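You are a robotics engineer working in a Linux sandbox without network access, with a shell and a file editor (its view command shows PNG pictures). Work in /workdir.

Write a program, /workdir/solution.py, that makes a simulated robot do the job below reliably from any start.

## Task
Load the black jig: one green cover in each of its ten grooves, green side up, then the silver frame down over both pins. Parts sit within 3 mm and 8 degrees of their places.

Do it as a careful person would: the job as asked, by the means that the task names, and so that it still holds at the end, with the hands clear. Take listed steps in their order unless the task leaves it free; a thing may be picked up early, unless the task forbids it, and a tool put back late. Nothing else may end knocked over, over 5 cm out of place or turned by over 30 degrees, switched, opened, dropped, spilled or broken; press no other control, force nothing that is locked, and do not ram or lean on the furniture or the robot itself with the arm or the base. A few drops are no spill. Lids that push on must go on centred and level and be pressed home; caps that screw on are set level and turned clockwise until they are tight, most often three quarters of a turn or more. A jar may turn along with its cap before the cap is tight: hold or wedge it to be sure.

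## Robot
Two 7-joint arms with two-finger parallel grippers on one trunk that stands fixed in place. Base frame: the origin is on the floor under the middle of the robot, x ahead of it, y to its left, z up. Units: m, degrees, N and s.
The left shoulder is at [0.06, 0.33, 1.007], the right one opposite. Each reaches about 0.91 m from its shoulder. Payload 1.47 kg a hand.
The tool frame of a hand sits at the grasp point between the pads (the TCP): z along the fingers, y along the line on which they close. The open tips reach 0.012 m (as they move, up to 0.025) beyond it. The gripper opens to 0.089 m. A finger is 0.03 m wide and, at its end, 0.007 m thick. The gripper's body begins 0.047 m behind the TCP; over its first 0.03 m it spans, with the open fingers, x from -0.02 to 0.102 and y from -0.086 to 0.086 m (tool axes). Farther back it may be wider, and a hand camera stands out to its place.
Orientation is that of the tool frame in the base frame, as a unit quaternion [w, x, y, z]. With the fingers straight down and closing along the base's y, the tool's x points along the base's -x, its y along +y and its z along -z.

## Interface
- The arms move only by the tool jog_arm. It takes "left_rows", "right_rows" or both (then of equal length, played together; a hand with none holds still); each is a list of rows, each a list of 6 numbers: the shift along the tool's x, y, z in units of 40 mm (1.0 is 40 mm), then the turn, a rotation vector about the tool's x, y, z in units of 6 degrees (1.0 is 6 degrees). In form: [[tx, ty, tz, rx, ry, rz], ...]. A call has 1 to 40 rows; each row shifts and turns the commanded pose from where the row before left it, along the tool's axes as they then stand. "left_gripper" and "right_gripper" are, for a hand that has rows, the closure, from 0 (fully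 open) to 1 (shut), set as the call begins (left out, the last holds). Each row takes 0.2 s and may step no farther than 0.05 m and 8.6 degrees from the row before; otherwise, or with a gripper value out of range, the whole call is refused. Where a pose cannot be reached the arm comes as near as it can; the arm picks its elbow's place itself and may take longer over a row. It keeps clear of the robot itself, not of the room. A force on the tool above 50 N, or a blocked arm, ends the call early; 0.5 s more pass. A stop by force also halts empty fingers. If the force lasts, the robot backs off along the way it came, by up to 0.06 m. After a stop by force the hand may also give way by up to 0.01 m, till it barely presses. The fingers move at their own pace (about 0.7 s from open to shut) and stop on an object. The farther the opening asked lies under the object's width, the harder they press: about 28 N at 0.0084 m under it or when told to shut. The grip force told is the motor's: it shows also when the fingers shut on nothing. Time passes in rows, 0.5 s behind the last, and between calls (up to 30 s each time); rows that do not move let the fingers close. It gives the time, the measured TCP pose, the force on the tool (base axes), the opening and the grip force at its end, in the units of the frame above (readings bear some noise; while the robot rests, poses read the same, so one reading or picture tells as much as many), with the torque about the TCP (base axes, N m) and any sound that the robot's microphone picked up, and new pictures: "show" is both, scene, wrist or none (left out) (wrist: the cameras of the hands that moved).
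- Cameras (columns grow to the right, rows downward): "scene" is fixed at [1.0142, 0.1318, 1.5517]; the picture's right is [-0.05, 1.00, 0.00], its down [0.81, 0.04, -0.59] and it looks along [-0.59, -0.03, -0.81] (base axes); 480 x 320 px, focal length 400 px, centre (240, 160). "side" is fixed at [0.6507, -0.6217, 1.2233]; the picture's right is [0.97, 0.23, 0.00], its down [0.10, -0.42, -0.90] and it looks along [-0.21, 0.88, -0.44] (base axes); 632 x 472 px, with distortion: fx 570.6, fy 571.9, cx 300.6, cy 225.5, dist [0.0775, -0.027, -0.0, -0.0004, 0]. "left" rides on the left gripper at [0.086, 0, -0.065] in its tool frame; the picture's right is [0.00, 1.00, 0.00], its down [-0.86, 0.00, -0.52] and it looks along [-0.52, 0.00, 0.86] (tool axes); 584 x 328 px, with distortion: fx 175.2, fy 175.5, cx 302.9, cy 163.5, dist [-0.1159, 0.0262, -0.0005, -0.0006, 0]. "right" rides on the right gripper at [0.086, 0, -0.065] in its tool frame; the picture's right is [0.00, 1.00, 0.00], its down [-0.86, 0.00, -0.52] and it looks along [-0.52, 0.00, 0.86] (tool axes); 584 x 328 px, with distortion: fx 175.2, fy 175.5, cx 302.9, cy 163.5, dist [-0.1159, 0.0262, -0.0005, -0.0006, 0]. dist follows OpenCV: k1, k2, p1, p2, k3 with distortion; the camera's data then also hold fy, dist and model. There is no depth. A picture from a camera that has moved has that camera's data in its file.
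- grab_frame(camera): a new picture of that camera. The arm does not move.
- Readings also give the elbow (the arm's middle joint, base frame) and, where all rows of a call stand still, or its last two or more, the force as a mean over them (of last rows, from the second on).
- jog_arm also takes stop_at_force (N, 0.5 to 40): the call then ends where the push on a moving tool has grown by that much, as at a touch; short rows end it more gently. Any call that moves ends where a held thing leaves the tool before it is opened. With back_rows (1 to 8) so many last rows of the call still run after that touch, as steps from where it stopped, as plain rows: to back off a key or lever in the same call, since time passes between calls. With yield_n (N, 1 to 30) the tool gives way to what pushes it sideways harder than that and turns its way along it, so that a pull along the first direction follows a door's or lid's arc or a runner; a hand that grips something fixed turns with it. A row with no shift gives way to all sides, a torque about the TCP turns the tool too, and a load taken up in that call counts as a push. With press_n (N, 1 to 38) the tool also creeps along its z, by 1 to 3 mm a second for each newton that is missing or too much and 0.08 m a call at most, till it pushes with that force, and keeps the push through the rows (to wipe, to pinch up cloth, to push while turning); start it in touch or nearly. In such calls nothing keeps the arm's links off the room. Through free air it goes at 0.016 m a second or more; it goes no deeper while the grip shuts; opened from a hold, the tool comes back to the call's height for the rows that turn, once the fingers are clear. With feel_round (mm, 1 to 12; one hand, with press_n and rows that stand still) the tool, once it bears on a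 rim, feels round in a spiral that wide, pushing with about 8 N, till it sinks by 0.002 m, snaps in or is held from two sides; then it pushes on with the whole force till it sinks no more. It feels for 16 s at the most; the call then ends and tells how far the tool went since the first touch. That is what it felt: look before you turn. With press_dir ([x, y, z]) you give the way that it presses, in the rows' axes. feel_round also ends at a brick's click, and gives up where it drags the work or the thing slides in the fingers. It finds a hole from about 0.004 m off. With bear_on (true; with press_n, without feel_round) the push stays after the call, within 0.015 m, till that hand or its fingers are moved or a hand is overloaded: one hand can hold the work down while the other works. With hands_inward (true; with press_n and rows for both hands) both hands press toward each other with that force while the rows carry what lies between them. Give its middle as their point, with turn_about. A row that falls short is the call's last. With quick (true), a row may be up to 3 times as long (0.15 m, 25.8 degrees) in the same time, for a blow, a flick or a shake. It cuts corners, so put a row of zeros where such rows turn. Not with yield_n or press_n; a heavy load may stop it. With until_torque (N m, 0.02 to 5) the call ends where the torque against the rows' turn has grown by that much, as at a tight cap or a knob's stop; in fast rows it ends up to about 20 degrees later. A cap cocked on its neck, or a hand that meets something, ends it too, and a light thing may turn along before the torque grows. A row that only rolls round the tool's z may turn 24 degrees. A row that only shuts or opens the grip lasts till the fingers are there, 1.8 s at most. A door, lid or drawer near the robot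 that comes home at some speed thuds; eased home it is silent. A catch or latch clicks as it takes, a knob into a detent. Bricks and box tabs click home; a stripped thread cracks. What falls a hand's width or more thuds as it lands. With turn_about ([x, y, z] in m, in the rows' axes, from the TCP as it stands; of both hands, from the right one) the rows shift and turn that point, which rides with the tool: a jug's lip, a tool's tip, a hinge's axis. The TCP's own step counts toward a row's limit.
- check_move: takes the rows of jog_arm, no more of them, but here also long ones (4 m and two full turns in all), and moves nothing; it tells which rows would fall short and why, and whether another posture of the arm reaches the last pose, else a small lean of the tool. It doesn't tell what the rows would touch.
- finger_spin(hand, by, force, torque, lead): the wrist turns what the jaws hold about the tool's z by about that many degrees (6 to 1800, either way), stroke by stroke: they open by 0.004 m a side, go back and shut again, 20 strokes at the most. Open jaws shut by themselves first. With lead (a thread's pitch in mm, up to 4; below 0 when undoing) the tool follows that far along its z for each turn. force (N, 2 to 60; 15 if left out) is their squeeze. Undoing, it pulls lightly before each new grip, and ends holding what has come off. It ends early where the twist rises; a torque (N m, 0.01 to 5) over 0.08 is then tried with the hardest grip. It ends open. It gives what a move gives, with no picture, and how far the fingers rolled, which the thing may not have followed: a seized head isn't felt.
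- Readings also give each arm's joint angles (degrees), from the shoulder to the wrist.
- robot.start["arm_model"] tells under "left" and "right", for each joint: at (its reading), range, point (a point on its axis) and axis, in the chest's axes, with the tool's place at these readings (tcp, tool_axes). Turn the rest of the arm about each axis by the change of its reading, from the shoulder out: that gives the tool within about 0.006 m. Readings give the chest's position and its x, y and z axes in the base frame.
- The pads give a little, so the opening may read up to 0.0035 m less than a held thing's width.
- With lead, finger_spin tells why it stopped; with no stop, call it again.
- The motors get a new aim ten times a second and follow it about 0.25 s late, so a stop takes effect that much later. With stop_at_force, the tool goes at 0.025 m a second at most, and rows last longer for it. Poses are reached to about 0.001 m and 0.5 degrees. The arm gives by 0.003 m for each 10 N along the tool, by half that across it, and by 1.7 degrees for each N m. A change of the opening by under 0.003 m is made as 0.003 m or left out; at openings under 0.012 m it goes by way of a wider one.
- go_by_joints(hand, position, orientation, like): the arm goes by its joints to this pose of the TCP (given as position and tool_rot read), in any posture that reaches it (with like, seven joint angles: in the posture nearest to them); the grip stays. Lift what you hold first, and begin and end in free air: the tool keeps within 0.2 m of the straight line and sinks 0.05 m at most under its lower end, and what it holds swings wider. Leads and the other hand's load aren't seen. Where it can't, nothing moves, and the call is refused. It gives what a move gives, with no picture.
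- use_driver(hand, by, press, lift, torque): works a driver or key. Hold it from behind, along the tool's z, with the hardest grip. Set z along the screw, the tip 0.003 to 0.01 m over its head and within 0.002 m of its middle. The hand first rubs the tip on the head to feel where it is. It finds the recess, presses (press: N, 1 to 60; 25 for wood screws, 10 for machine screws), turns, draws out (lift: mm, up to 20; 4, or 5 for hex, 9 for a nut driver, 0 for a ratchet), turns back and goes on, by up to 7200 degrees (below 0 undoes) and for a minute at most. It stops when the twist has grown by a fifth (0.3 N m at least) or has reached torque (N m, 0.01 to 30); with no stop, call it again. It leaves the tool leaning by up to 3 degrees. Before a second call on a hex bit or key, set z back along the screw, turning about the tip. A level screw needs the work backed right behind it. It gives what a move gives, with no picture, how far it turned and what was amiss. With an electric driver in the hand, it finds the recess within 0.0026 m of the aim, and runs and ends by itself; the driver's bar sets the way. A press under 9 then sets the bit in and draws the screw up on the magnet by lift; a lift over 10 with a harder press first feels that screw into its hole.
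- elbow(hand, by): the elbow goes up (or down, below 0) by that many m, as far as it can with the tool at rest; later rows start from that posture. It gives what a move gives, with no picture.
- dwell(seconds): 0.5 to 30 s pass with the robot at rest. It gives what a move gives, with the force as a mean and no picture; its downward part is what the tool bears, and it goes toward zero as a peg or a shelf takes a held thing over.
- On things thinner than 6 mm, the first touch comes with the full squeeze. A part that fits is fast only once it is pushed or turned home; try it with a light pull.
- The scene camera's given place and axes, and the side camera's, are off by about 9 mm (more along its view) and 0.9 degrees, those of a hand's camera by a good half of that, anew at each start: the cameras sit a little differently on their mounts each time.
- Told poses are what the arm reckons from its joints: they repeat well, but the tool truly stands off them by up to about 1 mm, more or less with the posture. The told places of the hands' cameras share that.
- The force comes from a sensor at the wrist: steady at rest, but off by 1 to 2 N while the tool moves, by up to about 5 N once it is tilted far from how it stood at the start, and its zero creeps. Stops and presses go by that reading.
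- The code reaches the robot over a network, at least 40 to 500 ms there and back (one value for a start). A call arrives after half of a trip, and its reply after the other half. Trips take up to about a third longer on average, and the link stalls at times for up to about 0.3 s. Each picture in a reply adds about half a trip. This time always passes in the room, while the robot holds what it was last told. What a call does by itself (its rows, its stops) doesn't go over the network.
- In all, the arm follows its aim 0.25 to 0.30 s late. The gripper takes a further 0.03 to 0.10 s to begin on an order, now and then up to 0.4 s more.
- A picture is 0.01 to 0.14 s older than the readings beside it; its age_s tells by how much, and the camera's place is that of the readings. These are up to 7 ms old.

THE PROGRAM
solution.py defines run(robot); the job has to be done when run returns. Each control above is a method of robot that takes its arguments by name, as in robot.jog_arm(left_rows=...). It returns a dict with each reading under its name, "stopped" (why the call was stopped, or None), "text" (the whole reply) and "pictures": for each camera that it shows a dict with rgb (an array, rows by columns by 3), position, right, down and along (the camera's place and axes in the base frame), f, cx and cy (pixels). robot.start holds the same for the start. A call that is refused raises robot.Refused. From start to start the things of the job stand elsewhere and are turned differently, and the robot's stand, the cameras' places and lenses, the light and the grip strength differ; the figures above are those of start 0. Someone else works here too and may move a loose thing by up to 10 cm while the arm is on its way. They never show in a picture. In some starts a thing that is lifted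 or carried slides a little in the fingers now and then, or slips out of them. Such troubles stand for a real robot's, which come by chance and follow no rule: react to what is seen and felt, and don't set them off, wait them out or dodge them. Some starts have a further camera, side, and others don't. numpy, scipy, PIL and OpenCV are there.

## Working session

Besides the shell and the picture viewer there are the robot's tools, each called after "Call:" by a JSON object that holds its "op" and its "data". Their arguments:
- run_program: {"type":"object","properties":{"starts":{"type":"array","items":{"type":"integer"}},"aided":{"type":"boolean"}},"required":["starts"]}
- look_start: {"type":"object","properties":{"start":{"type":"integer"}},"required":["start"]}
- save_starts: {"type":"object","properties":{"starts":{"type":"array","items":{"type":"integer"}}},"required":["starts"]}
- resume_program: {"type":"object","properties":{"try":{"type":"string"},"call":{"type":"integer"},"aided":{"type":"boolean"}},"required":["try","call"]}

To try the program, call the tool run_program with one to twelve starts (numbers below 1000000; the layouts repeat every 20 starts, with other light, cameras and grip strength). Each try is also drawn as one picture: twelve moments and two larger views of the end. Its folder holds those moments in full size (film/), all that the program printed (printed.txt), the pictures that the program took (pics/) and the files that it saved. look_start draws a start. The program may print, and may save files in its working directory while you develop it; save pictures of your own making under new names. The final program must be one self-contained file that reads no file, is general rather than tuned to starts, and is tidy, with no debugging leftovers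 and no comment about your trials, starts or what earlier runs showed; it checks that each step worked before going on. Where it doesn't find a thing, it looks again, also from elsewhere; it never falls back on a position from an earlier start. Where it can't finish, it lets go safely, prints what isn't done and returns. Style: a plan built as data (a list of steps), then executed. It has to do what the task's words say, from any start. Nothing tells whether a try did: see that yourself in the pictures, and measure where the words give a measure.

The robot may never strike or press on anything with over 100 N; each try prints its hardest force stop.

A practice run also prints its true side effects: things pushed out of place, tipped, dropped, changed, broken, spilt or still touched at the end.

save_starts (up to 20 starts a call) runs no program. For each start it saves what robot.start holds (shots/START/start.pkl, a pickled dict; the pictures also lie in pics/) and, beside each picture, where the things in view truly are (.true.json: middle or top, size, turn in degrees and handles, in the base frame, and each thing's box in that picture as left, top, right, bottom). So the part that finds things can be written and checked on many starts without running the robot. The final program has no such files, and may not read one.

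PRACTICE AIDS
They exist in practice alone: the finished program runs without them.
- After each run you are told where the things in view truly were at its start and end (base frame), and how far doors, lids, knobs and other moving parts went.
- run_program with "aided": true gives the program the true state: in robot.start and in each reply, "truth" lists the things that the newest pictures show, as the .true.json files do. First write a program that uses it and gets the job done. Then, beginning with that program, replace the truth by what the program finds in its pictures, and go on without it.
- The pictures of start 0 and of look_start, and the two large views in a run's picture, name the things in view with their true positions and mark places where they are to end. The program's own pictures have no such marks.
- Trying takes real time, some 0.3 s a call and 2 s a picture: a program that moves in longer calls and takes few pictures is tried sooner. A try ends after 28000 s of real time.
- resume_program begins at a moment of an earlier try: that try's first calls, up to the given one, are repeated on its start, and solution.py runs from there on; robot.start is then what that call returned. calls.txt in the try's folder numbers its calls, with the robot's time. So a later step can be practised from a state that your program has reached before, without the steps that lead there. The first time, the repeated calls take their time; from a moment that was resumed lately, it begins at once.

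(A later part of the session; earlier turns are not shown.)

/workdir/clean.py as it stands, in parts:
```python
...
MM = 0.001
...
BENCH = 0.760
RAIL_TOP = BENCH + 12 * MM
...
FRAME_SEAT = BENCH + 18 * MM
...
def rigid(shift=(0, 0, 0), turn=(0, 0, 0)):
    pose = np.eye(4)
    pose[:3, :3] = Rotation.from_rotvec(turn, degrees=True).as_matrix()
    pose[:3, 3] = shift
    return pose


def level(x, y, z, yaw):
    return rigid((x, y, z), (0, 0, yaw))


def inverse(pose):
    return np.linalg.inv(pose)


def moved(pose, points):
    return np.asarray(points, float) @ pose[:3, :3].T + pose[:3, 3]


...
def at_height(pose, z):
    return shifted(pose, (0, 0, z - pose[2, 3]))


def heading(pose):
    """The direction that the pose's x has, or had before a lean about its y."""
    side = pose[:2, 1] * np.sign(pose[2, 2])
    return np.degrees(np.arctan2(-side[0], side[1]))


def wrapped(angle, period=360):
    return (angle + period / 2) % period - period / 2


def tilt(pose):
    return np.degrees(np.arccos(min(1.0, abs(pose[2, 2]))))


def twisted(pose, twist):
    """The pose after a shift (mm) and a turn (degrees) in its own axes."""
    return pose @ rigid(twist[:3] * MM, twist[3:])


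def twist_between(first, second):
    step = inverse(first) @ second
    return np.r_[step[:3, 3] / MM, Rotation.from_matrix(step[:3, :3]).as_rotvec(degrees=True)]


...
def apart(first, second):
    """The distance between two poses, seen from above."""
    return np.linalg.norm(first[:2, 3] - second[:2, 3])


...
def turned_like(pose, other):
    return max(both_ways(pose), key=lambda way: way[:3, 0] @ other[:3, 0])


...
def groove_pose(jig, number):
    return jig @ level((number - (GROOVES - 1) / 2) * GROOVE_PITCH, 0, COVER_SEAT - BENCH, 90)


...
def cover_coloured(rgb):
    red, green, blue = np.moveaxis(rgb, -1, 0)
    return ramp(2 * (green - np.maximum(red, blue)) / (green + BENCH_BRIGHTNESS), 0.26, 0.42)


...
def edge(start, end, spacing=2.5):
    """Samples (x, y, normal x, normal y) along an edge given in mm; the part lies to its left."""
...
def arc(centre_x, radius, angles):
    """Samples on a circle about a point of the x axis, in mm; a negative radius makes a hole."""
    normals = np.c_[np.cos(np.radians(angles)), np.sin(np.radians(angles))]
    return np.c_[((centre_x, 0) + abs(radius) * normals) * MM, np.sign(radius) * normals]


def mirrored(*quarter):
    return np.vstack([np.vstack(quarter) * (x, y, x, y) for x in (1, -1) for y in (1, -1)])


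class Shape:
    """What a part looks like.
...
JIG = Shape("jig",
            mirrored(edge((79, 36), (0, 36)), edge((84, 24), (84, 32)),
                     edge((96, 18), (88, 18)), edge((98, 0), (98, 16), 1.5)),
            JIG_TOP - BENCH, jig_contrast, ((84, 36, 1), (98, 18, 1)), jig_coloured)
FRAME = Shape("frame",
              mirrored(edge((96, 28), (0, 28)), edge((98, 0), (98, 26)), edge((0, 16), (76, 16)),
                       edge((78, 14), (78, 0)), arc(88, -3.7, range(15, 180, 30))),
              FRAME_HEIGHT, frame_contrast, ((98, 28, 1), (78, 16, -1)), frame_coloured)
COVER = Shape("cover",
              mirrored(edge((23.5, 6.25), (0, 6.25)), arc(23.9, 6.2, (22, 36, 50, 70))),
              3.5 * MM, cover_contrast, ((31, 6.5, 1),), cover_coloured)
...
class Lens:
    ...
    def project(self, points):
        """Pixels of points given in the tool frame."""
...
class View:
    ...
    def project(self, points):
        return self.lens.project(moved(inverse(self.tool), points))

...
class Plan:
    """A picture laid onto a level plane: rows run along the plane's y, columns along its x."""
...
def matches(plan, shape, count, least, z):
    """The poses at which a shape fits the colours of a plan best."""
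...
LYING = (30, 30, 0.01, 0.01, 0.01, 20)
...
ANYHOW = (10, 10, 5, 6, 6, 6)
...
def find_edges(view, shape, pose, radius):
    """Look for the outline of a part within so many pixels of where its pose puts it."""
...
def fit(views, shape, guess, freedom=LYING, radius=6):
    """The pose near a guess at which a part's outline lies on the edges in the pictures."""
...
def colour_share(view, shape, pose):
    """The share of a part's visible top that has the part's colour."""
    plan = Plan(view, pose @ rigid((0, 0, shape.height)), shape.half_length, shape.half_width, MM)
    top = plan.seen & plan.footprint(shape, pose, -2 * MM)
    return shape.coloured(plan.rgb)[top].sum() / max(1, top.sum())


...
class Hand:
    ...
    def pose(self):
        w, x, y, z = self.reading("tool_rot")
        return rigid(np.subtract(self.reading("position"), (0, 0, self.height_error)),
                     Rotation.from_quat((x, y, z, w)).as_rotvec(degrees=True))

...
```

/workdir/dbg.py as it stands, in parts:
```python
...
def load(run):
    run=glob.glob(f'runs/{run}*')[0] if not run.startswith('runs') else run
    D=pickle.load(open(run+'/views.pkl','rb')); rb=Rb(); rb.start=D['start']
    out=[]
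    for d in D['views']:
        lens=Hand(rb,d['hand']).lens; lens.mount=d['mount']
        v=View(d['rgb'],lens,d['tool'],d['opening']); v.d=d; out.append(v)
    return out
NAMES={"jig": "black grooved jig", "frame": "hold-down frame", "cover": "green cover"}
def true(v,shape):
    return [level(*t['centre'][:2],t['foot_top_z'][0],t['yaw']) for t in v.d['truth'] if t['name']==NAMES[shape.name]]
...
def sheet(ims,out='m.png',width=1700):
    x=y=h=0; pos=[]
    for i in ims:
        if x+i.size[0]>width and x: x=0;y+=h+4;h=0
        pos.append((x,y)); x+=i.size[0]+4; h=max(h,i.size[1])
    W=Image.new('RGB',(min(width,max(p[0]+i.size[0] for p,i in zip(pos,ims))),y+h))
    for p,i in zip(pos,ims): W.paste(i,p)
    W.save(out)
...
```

```bash
cd /workdir; grep -E "sight_load" runs/010_start24/debug.txt | cut -c1-185 | awk '{ if ($3=="look") printf "%s w=%s F=%s | ", $2, $15, $17; else print }' | sed 's/fit sight_load//' | cut -c1-200; cat > t1.py <<'EOF'
exec(open('dbg.py').read())
vs=load('010_start24')
ims=[]
for v in vs:
    if v.d['by']=='sight_load' and v.d['call'] in (103,104,105,124,171,147,148,149):
        ims.append(Image.fromarray(cv2.resize(v.d['rgb'][150:290,255:345],None,fx=4,fy=4,interpolation=cv2.INTER_CUBIC))); print(v.d['call'],[t for t in v.d['truth'] if t['name']=='green cover' and t['centre'][2]>0.79],v.tool[:3,3])
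sheet(ims)
EOF
python t1.py
```

```text
c61] w=0.0132 F=18.6 | [121s c61]     cover v 19 [0.5795, 0.1469, 0.8024] -0.1 tilt 0.3 moved [-0.66, 0.11, 0.0, -0.0, -0.0, -0.22] s0.75 v0.75 err [-0.5, 0.9, 0.4] -0.1 tilt 1
c64] w=0.0132 F=19.0 | [126s c64]     cover v 20 [0.6499, 0.1467, 0.7796] -0.3 tilt 0.1 moved [0.2, 0.11, -0.0, -0.0, -0.0, -0.18] s0.92 v0.78 err [-0.1, 0.7, 0.6] -0.3 tilt 1
c82] w=0.0132 F=17.0 | [150s c82]     cover v 23 [0.58, 0.1328, 0.8021] -0.4 tilt 0.1 moved [-0.48, 0.24, -0.0, 0.0, -0.0, -0.44] s0.75 v0.68 err [-0.0, 0.8, 0.1] -0.4 tilt 1
c85] w=0.0132 F=17.1 | [154s c85]     cover v 24 [0.6507, 0.132, 0.7799] 0.1 tilt 0.2 moved [-0.02, -0.03, -0.0, 0.0, -0.0, 0.08] s0.67 v0.68 err [-0.3, 1.0, -0.1] 0.1 tilt 1
c102] w=0.0132 F=16.2 | [177s c102]     cover v 27 [0.5804, 0.1177, 0.802] 0.1 tilt 0.1 moved [-0.01, 0.2, 0.0, 0.0, 0.0, 0.01] s0.81 v0.68 err [0.4, 0.7, 0.0] 0.1 tilt 1
c105] w=0.0132 F=16.9 | [182s c105]     cover v 28 [0.6504, 0.1177, 0.7799] 0.0 tilt 0.3 moved [-0.06, -0.02, 0.0, 0.0, 0.0, 0.16] s0.67 v0.68 err [-0.6, 0.7, -0.1] 0.0 tilt 1
c124] w=0.0124 F=16.3 | [208s c124]     cover v 31 [0.5804, 0.1025, 0.8017] -0.0 tilt 0.4 moved [0.14, 0.55, -0.0, 0.0, -0.0, -0.1] s0.33 v0.62 err [0.4, 0.5, 3.7] -0.0 tilt 3
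c127] w=0.012 F=16.2 | [212s c127]     cover v 32 [0.651, 0.1023, 0.7791] -0.3 tilt 0.3 moved [0.53, -0.07, -0.0, 0.0, -0.0, -0.33] s0.33 v0.35 err [1.0, 1.3, 3.1] -0.3 tilt 2
c149] w=0.0132 F=16.1 | [241s c149]     cover v 35 [0.5804, 0.088, 0.8017] 0.5 tilt 0.3 moved [0.06, 0.14, 0.0, 0.0, 0.0, 0.35] s0.67 v0.68 err [-0.6, 1.0, -0.3] 0.5 tilt 1
c152] w=0.0132 F=16.5 | [246s c152]     cover v 36 [0.6499, 0.0881, 0.7798] -0.2 tilt 0.4 moved [-0.05, 0.05, 0.0, 0.0, 0.0, -0.28] s0.75 v0.70 err [-0.1, 0.1, -0.2] -0.2 tilt 1
c168] w=0.0132 F=16.8 | [273s c168]     cover v 39 [0.5795, 0.0734, 0.8018] 0.5 tilt 0.1 moved [0.22, 0.15, 0.0, -0.0, 0.0, 0.25] s0.90 v0.75 err [-1.5, 0.4, -0.2] -0.5 tilt 1
c171] w=0.0127 F=15.9 | [278s c171]     cover v 40 [0.6508, 0.0721, 0.7794] 1.4 tilt 0.2 moved [1.0, 0.12, -0.0, 0.0, -0.0, 1.36] s0.70 v0.50 err [-1.2, 0.1, 2.4] 0.4 tilt 0
c189] w=0.0132 F=15.9 | [304s c189]     cover v 43 [0.5789, 0.0572, 0.8011] 0.3 tilt 0.3 moved [0.21, 0.1, 0.0, -0.0, 0.0, 0.09] s0.75 v0.78 err [-1.1, 0.2, 0.1] 0.3 tilt 1
c192] w=0.0132 F=16.1 | [308s c192]     cover v 44 [0.6492, 0.058, 0.7791] -0.4 tilt 0.1 moved [-0.13, 0.06, 0.0, 0.0, 0.0, -0.34] s0.87 v0.75 err [-1.8, 1.0, 0.1] -0.4 tilt 1
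c211] w=0.0132 F=16.1 | [334s c211]     cover v 47 [0.5801, 0.0426, 0.8027] -0.6 tilt 0.2 moved [-0.28, 0.09, 0.0, 0.0, 0.0, -0.41] s0.75 v0.75 err [-1.9, 0.6, -0.3] -0.6 tilt 0
c214] w=0.0132 F=16.2 | [339s c214]     cover v 48 [0.6491, 0.0432, 0.7786] -0.0 tilt 0.2 moved [0.06, 0.01, 0.0, 0.0, 0.0, -0.11] s0.50 v0.75 err [-1.9, 0.2, -0.4] -0.0 tilt 0
c232] w=0.0132 F=18.2 | [365s c232]     cover v 51 [0.5774, 0.0282, 0.8017] 0.3 tilt 0.1 moved [-1.08, 0.06, 0.0, 0.0, 0.0, -0.16] s0.67 v0.70 err [-1.6, 0.2, 0.7] 0.3 tilt 1
c235] w=0.0132 F=18.2 | [369s c235]     cover v 52 [0.6491, 0.0281, 0.7798] -0.4 tilt 0.2 moved [0.02, 0.01, 0.0, 0.0, 0.0, -0.18] s0.75 v0.72 err [-1.9, 0.1, 0.8] -0.4 tilt 1
c255] w=0.0132 F=16.8 | [397s c255]     cover v 55 [0.5785, 0.0138, 0.8026] -0.2 tilt 0.3 moved [-0.91, 0.07, 0.0, -0.0, 0.0, -0.41] s0.50 v0.78 err [-2.5, 0.8, -0.4] -0.2 tilt 0
c258] w=0.0132 F=16.8 | [402s c258]     cover v 56 [0.6497, 0.0131, 0.7797] 0.5 tilt 0.4 moved [0.1, -0.01, 0.0, -0.0, 0.0, 0.13] s0.58 v0.78 err [-2.3, 0.1, -0.3] -0.5 tilt 0
c285] w=0.0559 F=27.6 | [450s c285]     frame v 61 [0.6645, 0.0485, 0.8015] 89.7 tilt 0.5 moved [-0.09, 0.17, 0.15, 0.28, 0.32, -0.06] s0.81 v0.90 err [-0.5, -0.5, 0.5] -0.3 tilt 0
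c287] w=0.0559 F=27.6 | [452s c287]     frame v 62 [0.6486, 0.08, 0.8023] 90.0 tilt 0.4 moved [-0.04, -0.01, 0.09, 0.19, -0.07, 0.02] s0.84 v0.90 err [-0.4, 0.0, 0.3] 0.0 tilt 0
105 [] [0.6539     0.1177     0.80814846]
124 [{'name': 'green cover', 'centre': [0.58, 0.102, 0.802], 'size': [0.062, 0.013, 0.005], 'yaw': 0.0, 'tilt': 3, 'foot_top_z': [0.798, 0.806]}] [0.5836     0.1021     0.82994846]
149 [{'name': 'green cover', 'centre': [0.581, 0.087, 0.805], 'size': [0.062, 0.013, 0.005], 'yaw': 0.0, 'tilt': 1, 'foot_top_z': [0.802, 0.808]}] [0.5837     0.0877     0.82994846]
171 [] [0.653     0.0718    0.8076273]
```

View /workdir/m.png

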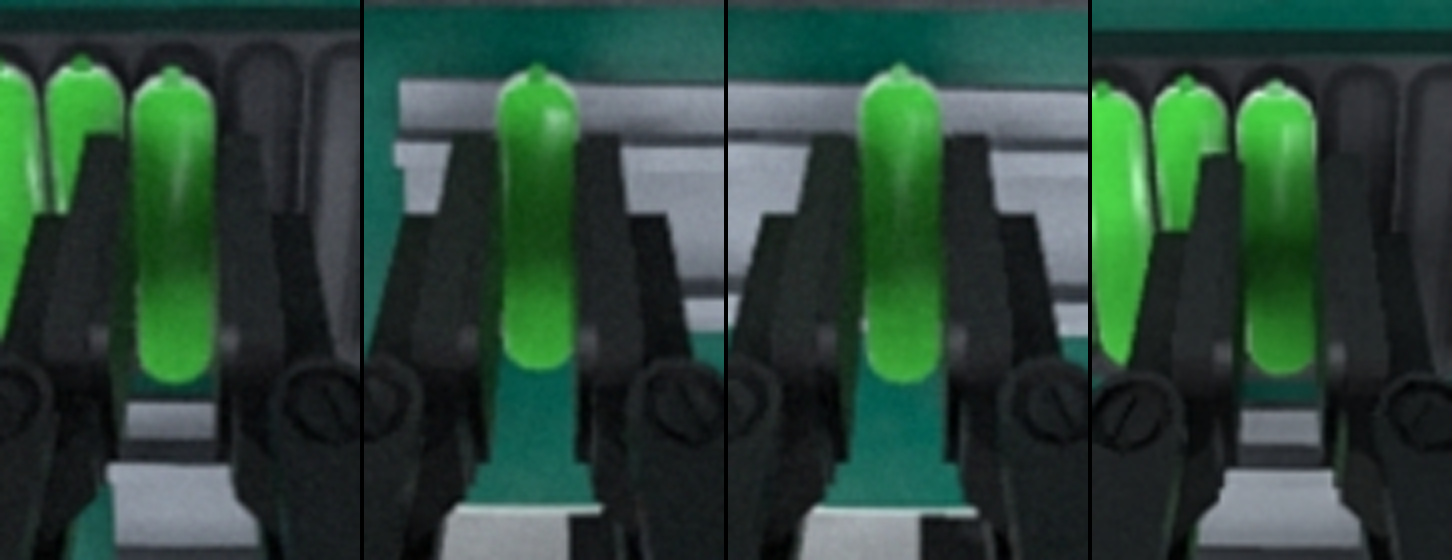

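```bash
cd /workdir; python - <<'EOF'
import re,glob,numpy as np,pickle
for d in sorted(glob.glob('runs/009*')+glob.glob('runs/010*')):
    for h in ('left','right'):
        q=np.array([eval(l[l.rindex('['):]) for l in open(d+'/debug.txt') if ' look ' in l and h in l])
        if abs(q[:,[0,2,4,6]]).max()>125: print(d,h,q.min(0).round(),q.max(0).round())
s=pickle.load(open('runs/010_start20/views.pkl','rb'))['start']; print(s['arm_model']['left']['range'])
EOF
grep -h "look" runs/010_start27/debug.txt | grep right | awk '{print $2,$6,$7,$8,$9,$11,$13,$18,$19,$20,$21,$22,$23,$24}' | sed -n '1,12p;40,50p'
cat > t1.py <<'EOF'
exec(open('dbg.py').read())
for r in ('011_start23','011_start26'):
    vs=load(r)
    for v in vs[-2:]:
        for t in v.d['truth']:
            if t['name']=='green cover' and t['tilt']>90:
                px=v.project(np.array([t['centre']]))[0].round().astype(int); print(r,'cream',v.rgb[px[1],px[0]].round(),v.d['rgb'][px[1],px[0]])
        for t in v.d['truth']:
            if t['name']=='ribbed cover rest':
                px=v.project(np.array([t['centre']]))[0].round().astype(int); print(r,'rest',v.rgb[px[1],px[0]].round())
            if t['name']=='hold-down frame':
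                p=level(*t['centre'],t['yaw']); px=v.project(moved(p,[(0.06,0.022,0.004)]))[0].round().astype(int); print(r,'frame',v.rgb[min(px[1],327),min(583,px[0])].round())
EOF
python t1.py
```

```text
runs/009_start1 left [ -18.  -66. -137.   60.  -61.   10. -120.] [163.  60.  27. 154.  42.  64. 100.]
runs/009_start14 right [-107.   -1.   32.   56.  -53.   33.  -51.] [  7.  70. 135. 127. -20.  70.  86.]
runs/009_start8 left [-136.  -53.   46.   84.  -52.   13.  -99.] [ -2.  55. 139. 151.  53.  68.  70.]
runs/010_start23 left [-155.  -71.   78.   61.    8.   26.  -90.] [-55. -14. 144. 132.  58.  68.  47.]
runs/010_start27 right [-137.  -66.  -10.   54.  -56.   16.  -73.] [ 21.  70. 151. 132.  62.  81. 107.]
[[-175.0, 175.0], [-116.0, 118.0], [-175.0, 175.0], [-3.0, 181.0], [-175.0, 175.0], [-95.0, 178.0], [-175.0, 175.0]]
c4] look_at [0.539, -0.1, 0.948] 0 24 [19.1, 0.5, 9.4, 127.1, -21.5, 33.0, 44.5]
c12] look_at [0.573, -0.239, 0.824] 0 18 [7.8, 13.9, 2.1, 132.4, -12.8, 16.5, 21.2]
c14] look_at [0.626, -0.237, 0.89] 9 26 [1.1, 12.0, 8.0, 126.5, -5.2, 15.7, 3.8]
c16] look_at [0.654, -0.206, 0.846] -26 8 [13.6, 29.5, -0.4, 99.1, -6.8, 45.6, 43.8]
c18] look_at [0.698, -0.226, 0.823] -55 14 [20.9, 39.6, -10.3, 87.7, -8.7, 48.0, 74.0]
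c20] look_at [0.673, -0.232, 0.824] 14 20 [-4.3, 28.9, 13.4, 111.2, -10.4, 21.2, 1.5]
c22] look_at [0.696, -0.224, 0.823] 75 14 [-20.0, 44.5, 33.7, 87.6, -13.2, 48.9, -61.6]
c24] look_at [0.663, -0.259, 0.847] 44 8 [-16.7, 31.9, 25.6, 99.1, -11.0, 46.0, -32.4]
c99] pick [0.531, -0.006, 0.83] 7 12 [-2.3, 30.1, 41.6, 111.9, -40.3, 40.5, 56.9]
c103] look_at [0.539, -0.1, 0.95] -0 24 [-18.1, 0.7, 46.6, 126.8, -21.8, 33.3, 44.9]
c112] pick [0.531, -0.003, 0.83] 6 12 [5.9, 27.4, 32.7, 112.2, -34.0, 38.1, 53.9]
c118] sight_load [0.583, 0.066, 0.829] 0 12 [17.9, 41.6, 27.6, 88.0, -34.7, 49.0, 59.7]
c264] sight_load [0.6, -0.037, 0.83] -0 12 [0.5, 35.3, 34.5, 101.1, -37.5, 43.8, 54.7]
c267] sight_load [0.67, -0.036, 0.808] 0 12 [4.7, 47.9, 30.6, 82.8, -37.8, 48.2, 48.3]
c273] load_next_groove [0.67, -0.036, 0.831] 0 12 [3.2, 46.3, 33.1, 82.5, -37.9, 50.9, 48.0]
c282] look_at [0.539, -0.1, 0.95] -0 24 [-62.8, -13.1, 89.5, 127.9, 3.2, 30.8, 27.0]
c285] pick [0.696, -0.223, 0.826] -80 0 [-137.1, -56.0, 127.5, 76.4, 44.6, 69.0, 67.2]
c296] sight_load [0.668, 0.001, 0.826] 90 0 [-136.6, -58.7, 150.4, 56.2, 26.7, 71.0, -72.4]
c312] pick [0.698, -0.225, 0.824] -80 0 [-136.3, -58.5, 124.0, 75.1, 48.1, 71.3, 65.9]
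c318] sight_load [0.666, 0.001, 0.827] 90 0 [-136.4, -57.6, 151.2, 57.9, 25.7, 69.8, -72.6]
c333] look_at [0.44, -0.02, 0.952] -0 24 [-49.2, -65.6, 76.3, 127.8, 62.4, 61.3, 1.5]
c341] pick [0.697, -0.224, 0.825] -80 0 [-135.7, -58.6, 123.3, 75.5, 48.9, 71.5, 65.6]
c352] sight_load [0.667, 0.001, 0.827] 90 0 [-136.5, -58.3, 150.8, 56.8, 26.2, 70.6, -72.0]
011_start23 cream [265. 235. 209.] [225 200 178]
011_start23 cream [300. 269. 242.] [255 229 206]
011_start23 frame [178. 160. 146.]
011_start23 rest [22. 25. 19.]
011_start23 cream [291. 258. 231.] [221 196 175]
011_start23 cream [322. 286. 256.] [244 217 194]
011_start23 frame [212. 193. 175.]
011_start23 rest [208. 187. 177.]
011_start26 cream [ 79. 200.  61.] [ 77 195  59]
011_start26 cream [215. 197. 187.] [210 192 182]
011_start26 cream [236. 216. 202.] [230 211 197]
011_start26 cream [259. 241. 227.] [253 235 221]
011_start26 cream [262. 262. 246.] [255 255 240]
011_start26 frame [34. 76. 63.]
011_start26 rest [29. 29. 26.]
011_start26 cream [ 82. 214.  62.] [ 81 210  61]
011_start26 cream [259. 259. 250.] [255 255 246]
011_start26 cream [259. 259. 247.] [255 255 243]
011_start26 cream [258. 251. 236.] [254 247 232]
011_start26 cream [259. 257. 241.] [255 253 237]
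011_start26 frame [153. 142. 135.]
011_start26 rest [171. 160. 157.]
```

```bash
cd /workdir; cat > t2.py <<'EOF'
exec(open('dbg.py').read())
# outward offset of the seen edge (at the underside's plane) against the slope of the sight line
P=Shape("cover",mirrored(edge((22, 6.25), (0, 6.25)), arc(23.9, 6.2, (12,25,38, 52, 68))),3.5*MM,cover_contrast,((31,6.5,1),),cover_coloured)
rows=[]
for r in sorted(glob.glob('runs/010*'))[:6]:
    for v in load(r):
        if v.d['by'] not in('pick','look_at') or v.d['call']<50 and v.d['hand']=='left' or v.d['call']<26: continue
        for t in true(v,COVER):
            if t[2,3]>0.7725 or np.linalg.norm(v.eye-t[:3,3])>0.16: continue
            t=at_height(t,0.772)
            f=fit([v],COVER,t,LYING,4)
            if f.shown<0.9: continue
            p=f.pose
            e=find_edges(v,P,p,3)
            o=P.outline[e.found]
            w=moved(p,e.points); n=np.c_[o[:,2:],np.zeros(len(o))]@p[:3,:3].T
            px=v.project(w); gain=np.sum((v.project(w+n*1e-4)-px)*e.normals,1)/0.1
            off=np.sum((e.pixels-px)*e.normals,1)/gain
            s=w-v.eye; slope=np.sum(s*n,1)/-s[:,2]
            for k in range(len(o)): rows.append((len(rows)-k,o[k,0]*1e3,o[k,2],slope[k],off[k],abs(gain[k])))
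a=np.array(rows); print(len(a))
for name,m in [('side',abs(a[:,2])<0.01),('tip+',a[:,2]>0.88),('mid+',(a[:,2]>0.55)&(a[:,2]<0.88)),('sh+',(a[:,2]>0.1)&(a[:,2]<0.55)),('tip-',a[:,2]<-0.88),('mid-',(a[:,2]<-0.55)&(a[:,2]>-0.88)),('sh-',(a[:,2]<-0.1)&(a[:,2]>-0.55))]:
    print(name,[(c,round(np.median(a[m&(abs(a[:,3]-c)<0.125),4]),2),int((m&(abs(a[:,3]-c)<0.125)).sum())) for c in np.arange(-1.25,1.3,0.25).tolist() if (m&(abs(a[:,3]-c)<0.125)).sum()>15])
EOF
python t2.py | sed 's/np.float64//g'
```

```text
1976
side [(-0.25, (0.23), 22), (0.0, (0.06), 1212), (0.25, (0.01), 67)]
tip+ [(-0.25, (0.02), 119)]
mid+ [(-0.25, (0.08), 121)]
sh+ [(0.0, (-0.02), 59)]
tip- [(0.75, (0.21), 121)]
mid- [(0.5, (0.02), 85), (0.75, (0.2), 35)]
sh- [(0.25, (-0.14), 60)]
```

```bash
cd /workdir; cat > t2.py <<'EOF'
exec(open('dbg.py').read())
rng=np.random.default_rng(0)
V=[v for r in sorted(glob.glob('runs/010*')) for v in load(r) if v.d['by']=='pick' and v.opening<0.03]
G=[]
for v in V:
    t=min(true(v,COVER),key=lambda c:apart(c,v.tool))
    for k in range(2):
        near=twisted(t,np.r_[rng.uniform(-2,2,2),0,0,0,rng.uniform(-2,2)])
        plan = Plan(v, at_height(near, RAIL_TOP + COVER.height), .06,.03, 1.5 * MM)
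        G.append((v,t,matches(plan,COVER,1,0.3,RAIL_TOP)[0]))
print('guess err',np.abs([twist_between(t,turned_like(g,t)) for v,t,g in G]).max(0).round(1))
for radius in (4,6,8):
    s=[fit([v],COVER,g,LYING,radius).support for v,t,g in G]; print(radius,np.sort(s)[:8].round(2),np.mean(s).round(2))
for fr in [(30,30,10,0.01,20,20),(30,30,10,0.01,5,20)]:
    F=[(fit([v],COVER,g,fr,6),t) for v,t,g in G]
    e=np.array([twist_between(t,turned_like(f.pose,t)) for f,t in F]); print(fr,'mean',e.mean(0).round(1),'sd',e.std(0).round(1),'max',abs(e).max(0).round(1),np.sort([f.support for f,t in F])[:5].round(2))
EOF
python t2.py | sed 's/np.float64//g'
```

```text
guess err [3. 2. 1. 0. 0. 2.]
4 [0.25 0.42 0.5  0.5  0.5  0.5  0.58 0.58] 0.78
6 [0.25 0.42 0.58 0.58 0.58 0.58 0.58 0.58] 0.77
8 [0.42 0.42 0.5  0.5  0.5  0.5  0.58 0.58] 0.78
(30, 30, 10, 0.01, 20, 20) mean [ 0.5 -0.   1.2  0.  -0.5 -0.1] sd [0.9 0.6 1.5 0.  1.4 0.5] max [2.7 1.8 5.1 0.1 5.3 2.9] [0.5  0.58 0.58 0.58 0.58]
(30, 30, 10, 0.01, 5, 20) mean [ 0.4 -0.   1.   0.  -0.4 -0.1] sd [0.8 0.6 1.2 0.  0.9 0.4] max [2.3 1.4 4.3 0.  3.3 1.2] [0.58 0.58 0.58 0.58 0.58]
```

```bash
cd /workdir; cat > t2.py <<'EOF'
exec(open('dbg.py').read())
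res={}
win=[]
for r in sorted(glob.glob('runs/009*')+glob.glob('runs/010*')):
    est=None
    vs=load(r)
    for n,v in enumerate(vs):
        J=true(v,JIG); F=true(v,FRAME)
        if not J or v.d['call']<60: continue
        if F and apart(F[0],J[0])<0.01 and v.d['by']=='look_at':
            f=fit([v],FRAME,F[0],ANYHOW); sh=[]
            for k in range(10):
                p=Plan(v,at_height(groove_pose(at_height(f.pose,BENCH),k),FRAME_SEAT),10*MM,4*MM,MM); sh.append(cover_coloured(p.rgb).mean())
            print(r,'frame z %.1f tilt %.1f s %.2f'%((f.pose[2,3]-FRAME_SEAT)*1e3,tilt(f.pose),f.support),np.round(sh,2).min()); continue
        if v.d['by']=='sight_load' and v.tool[2,3]>0.815 and v.opening<0.02: est=fit([v],JIG,J[0]).pose
        if v.d['by']=='look_at' and v.tool[2,3]<0.83 and apart(v.tool,J[0])<0.08:
            jig=fit([v],JIG,J[0]).pose; ks=range(10); kind='close'
        elif v.d['by']=='load_next_groove':
            jig=est; ks=[min(range(10),key=lambda k: abs(twist_between(v.tool,groove_pose(est,k))[1]))]; kind='inline'
        else: continue
        for k in ks:
            g=groove_pose(jig,k)
            ts=[t for t in v.d['truth'] if t['name']=='green cover' and np.linalg.norm(np.array(t['centre'][:2])-g[:2,3])<0.006]
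            share=colour_share(v,COVER,g)
            if not ts: res.setdefault((kind,'empty'),[]).append((share,0,0,0,0,0)); continue
            p=Plan(v,g@rigid((0,0,COVER.height)),20*MM,5.25*MM,0.5*MM)
            prof=np.median(p.rgb[...,1],axis=1); gap=prof.min()/np.median(prof)
            f=fit([v],COVER,g,LYING,5); e=abs(twist_between(g,f.pose))
            res.setdefault((kind,'lean' if ts[0]['tilt']>5 else 'ok'),[]).append((share,gap,e[0],e[1],e[5],f.support))
np.set_printoptions(suppress=True,precision=2)
for k,L in res.items():
    a=np.array(L); print(k,len(a)); print('  min',a.min(0),'p2',np.percentile(a,2,axis=0)); print('  max',a.max(0),'p98',np.percentile(a,98,axis=0))
EOF
python t2.py | sed 's/np.float64//g'
```

```text
runs/009_start1 frame z -1.3 tilt 0.1 s 0.81 0.78
runs/009_start14 frame z -1.0 tilt 0.3 s 0.78 1.0
runs/009_start2 frame z -0.7 tilt 0.2 s 0.84 1.0
runs/009_start8 frame z -1.0 tilt 0.6 s 0.76 1.0
runs/010_start20 frame z -0.8 tilt 0.3 s 0.84 0.96
runs/010_start23 frame z -0.8 tilt 0.2 s 0.84 1.0
runs/010_start24 frame z -0.8 tilt 0.6 s 0.80 1.0
runs/010_start25 frame z -0.6 tilt 0.6 s 0.82 1.0
runs/010_start26 frame z -0.6 tilt 0.6 s 0.82 1.0
runs/010_start29 frame z -1.0 tilt 0.3 s 0.80 0.99
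runs/010_start30 frame z -0.6 tilt 0.2 s 0.80 1.0
('close', 'empty') 176
  min [0. 0. 0. 0. 0. 0.] p2 [0. 0. 0. 0. 0. 0.]
  max [0. 0. 0. 0. 0. 0.] p98 [0. 0. 0. 0. 0. 0.]
('inline', 'ok') 119
  min [0.84 0.7  0.   0.01 0.02 0.42] p2 [0.88 0.76 0.01 0.01 0.03 0.5 ]
  max [1.   0.95 1.95 0.97 1.43 0.92] p98 [1.   0.94 1.6  0.75 1.19 0.92]
('close', 'ok') 211
  min [0.73 0.8  0.   0.   0.   0.25] p2 [0.75 0.85 0.02 0.01 0.01 0.33]
  max [1.   0.98 2.48 0.77 1.45 0.92] p98 [0.99 0.98 1.82 0.69 0.96 0.89]
('inline', 'lean') 1
  min [0.96 0.21 0.43 1.81 0.75 0.57] p2 [0.96 0.21 0.43 1.81 0.75 0.57]
  max [0.96 0.21 0.43 1.81 0.75 0.57] p98 [0.96 0.21 0.43 1.81 0.75 0.57]
('close', 'lean') 3
  min [0.97 0.18 0.44 0.03 1.05 0.17] p2 [0.97 0.18 0.49 0.03 1.06 0.18]
  max [0.99 0.2  1.95 0.09 1.55 0.42] p98 [0.99 0.2  1.95 0.09 1.54 0.42]
```

```bash
cd /workdir; cat > t3.py <<'EOF'
exec(open('dbg.py').read())
import sys
for r in sorted(sum([glob.glob('runs/'+p+'*') for p in sys.argv[1:]],[])):
    D=pickle.load(open(r+'/views.pkl','rb'))['views']
    T=D[-1]['truth']
    if not T: continue
    J=[t for t in T if t['name']==NAMES['jig']]
    if not J: continue
    C=np.array([t['centre'] for t in T if t['name']=='green cover']); J=J[0]
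    rel=[(d['tool'],d['hand']) for d in D if d['by']=='load_next_groove']
    out=[]
    for c in C:
        tool,hand=min(rel,key=lambda x:abs((inverse(x[0])@np.r_[c,1])[1]))
        h=np.radians(J['yaw']+90+ (0 if abs(wrapped(J['yaw']+90-heading(tool)))<90 else 180))
        out.append((hand[0],1e3*(c[:2]-J['centre'][:2])@[np.cos(h),np.sin(h)]))
    print(r[5:],' '.join(f'{h}{a:+.1f}' for h,a in out))
EOF
python t3.py 009 010; grep -E "CAL" runs/010_start2[47]/debug.txt runs/010_start30/debug.txt; grep -E "c(232|235|255|258)\]" runs/010_start24/debug.txt | cut -c1-200
```

```text
009_start1 l-0.5 l+0.3 l+0.1 l+0.8 l-1.4 l+0.4 l+0.2 l-1.1 l-0.3 r+0.5
009_start14 l+1.0 l+0.0 l+0.0 l+0.0 l+0.0 l+0.0 l+0.0 l+0.0 l+1.0 l+1.0
009_start2 l+1.0 l-1.0 l+0.0 l+0.0 l+0.0 r+1.0 r+0.0 r+0.0 r+0.0 r+0.0
009_start8 l+0.0 l+0.0 l+1.0 l+0.0 l+0.0 l+1.0 l+0.0 l+0.0 l-1.0 l+0.0
010_start20 l+0.1 l+0.4 l+0.6 l-0.4 l+0.8 l+0.1 l+0.4 l+1.3 l+0.6 l-0.1
010_start23 l+1.0 l+0.0 l+0.0 l+0.0 l-1.0 l+0.0 l+0.0 l-1.0 l+0.0 l+0.0
010_start24 l+0.0 l+0.0 l+0.0 l+0.0 l+0.0 r+0.0 r+1.0 r+1.0 r+1.0 r+2.0
010_start25 l-0.2 l-0.9 l+0.4 l-0.4 l+0.9 l-0.9 l+0.4 r+0.6 r+0.9 r+0.2
010_start26 l-1.0 l+0.0 l+0.0 l+0.0 l-1.0 l+1.0 l-1.0 l+0.0 l-2.0 l+1.0
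010_start27 l+0.0 l-1.0 r+0.0 r+2.0 r+0.0 r+1.0 r+0.0 r+1.0 r+1.0 r+1.0
010_start29 l+0.2 l+0.4 l-0.2 l+0.1 l+0.3 l+0.7 l+0.0 l-0.8 l-0.4 l-1.1
010_start30 l+0.0 l+0.0 l+0.0 l-1.0 l+0.0 l+0.0 l+0.0 r+1.0 r+0.0 r+2.0
runs/010_start24/debug.txt:[54s c24] CAL frame 6 [2.26, 0.27, 0.27] [-0.22, 0.37, -0.18] misfit 0.16
runs/010_start24/debug.txt:[99s c47] CAL jig 6 [-5.53, 1.98, 2.44] [-0.09, 0.12, 0.01] misfit 0.32
runs/010_start27/debug.txt:[53s c24] CAL frame 6 [-5.05, -4.16, 13.04] [-0.19, 0.56, -0.12] misfit 0.2
runs/010_start27/debug.txt:[98s c47] CAL jig 6 [-3.16, 1.37, 4.16] [0.04, 0.32, -0.21] misfit 0.42
runs/010_start30/debug.txt:[57s c24] CAL frame 6 [-4.91, -8.95, 2.67] [-0.18, 0.16, -0.41] misfit 0.2
runs/010_start30/debug.txt:[103s c47] CAL jig 6 [-1.73, 2.8, -9.67] [0.36, 0.02, 0.2] misfit 0.36
[365s c232] look 51 right sight_load [0.582, 0.028, 0.83] yaw 0 lean 12 w 0.0132 F 18.2 [12.2, 37.5, 29.2, 95.3, -34.3, 45.7, 57.4]
[365s c232]    fit sight_load cover v 51 [0.5774, 0.0282, 0.8017] 0.3 tilt 0.1 moved [-1.08, 0.06, 0.0, 0.0, 0.0, -0.16] s0.67 v0.70 err [-1.6, 0.2, 0.7] 0.3 tilt 1
[365s c232]    fit follow_jig jig v 51 [0.649, 0.0802, 0.76] 90.1 tilt 0.0 moved [0.27, 0.13, 0.0, 0.0, -0.0, 0.07] s0.62 v1.00 err [-1.0, 0.2, 0.0] 0.1 tilt 0
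[369s c235] look 52 right sight_load [0.654, 0.028, 0.808] yaw -0 lean 12 w 0.0132 F 18.2 [15.0, 50.3, 25.8, 76.4, -33.9, 50.4, 51.2]
[369s c235]    fit sight_load cover v 52 [0.6491, 0.0281, 0.7798] -0.4 tilt 0.2 moved [0.02, 0.01, 0.0, 0.0, 0.0, -0.18] s0.75 v0.72 err [-1.9, 0.1, 0.8] -0.4 tilt 1
[369s c235]    fit jig_stays jig v 52 [0.6485, 0.08, 0.76] 90.0 tilt 0.0 moved [-0.2, 0.51, 0.0, 0.0, -0.0, -0.19] s0.62 v0.73 err [-1.5, 0.0, 0.0] -0.0 tilt 0
[397s c255] look 55 right sight_load [0.599, 0.014, 0.831] yaw 0 lean 12 w 0.0132 F 16.8 [10.6, 38.3, 29.1, 94.1, -34.7, 45.8, 55.7]
[397s c255]    fit sight_load cover v 55 [0.5785, 0.0138, 0.8026] -0.2 tilt 0.3 moved [-0.91, 0.07, 0.0, -0.0, 0.0, -0.41] s0.50 v0.78 err [-2.5, 0.8, -0.4] -0.2 tilt 0
[397s c255]    fit follow_jig jig v 55 [0.6492, 0.0801, 0.76] 90.3 tilt 0.0 moved [-0.12, -0.21, 0.0, 0.0, -0.0, 0.14] s0.73 v1.00 err [-0.8, 0.1, 0.0] 0.3 tilt 0
[402s c258] look 56 right sight_load [0.67, 0.013, 0.808] yaw 1 lean 12 w 0.0132 F 16.8 [12.3, 51.8, 27.7, 74.8, -36.0, 50.8, 49.2]
[402s c258]    fit sight_load cover v 56 [0.6497, 0.0131, 0.7797] 0.5 tilt 0.4 moved [0.1, -0.01, 0.0, -0.0, 0.0, 0.13] s0.58 v0.78 err [-2.3, 0.1, -0.3] -0.5 tilt 0
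[402s c258]    fit jig_stays jig v 56 [0.6486, 0.0815, 0.76] 90.0 tilt 0.0 moved [1.38, 0.63, 0.0, 0.0, -0.0, -0.25] s0.79 v0.52 err [-1.4, 1.5, 0.0] 0.0 tilt 0
```

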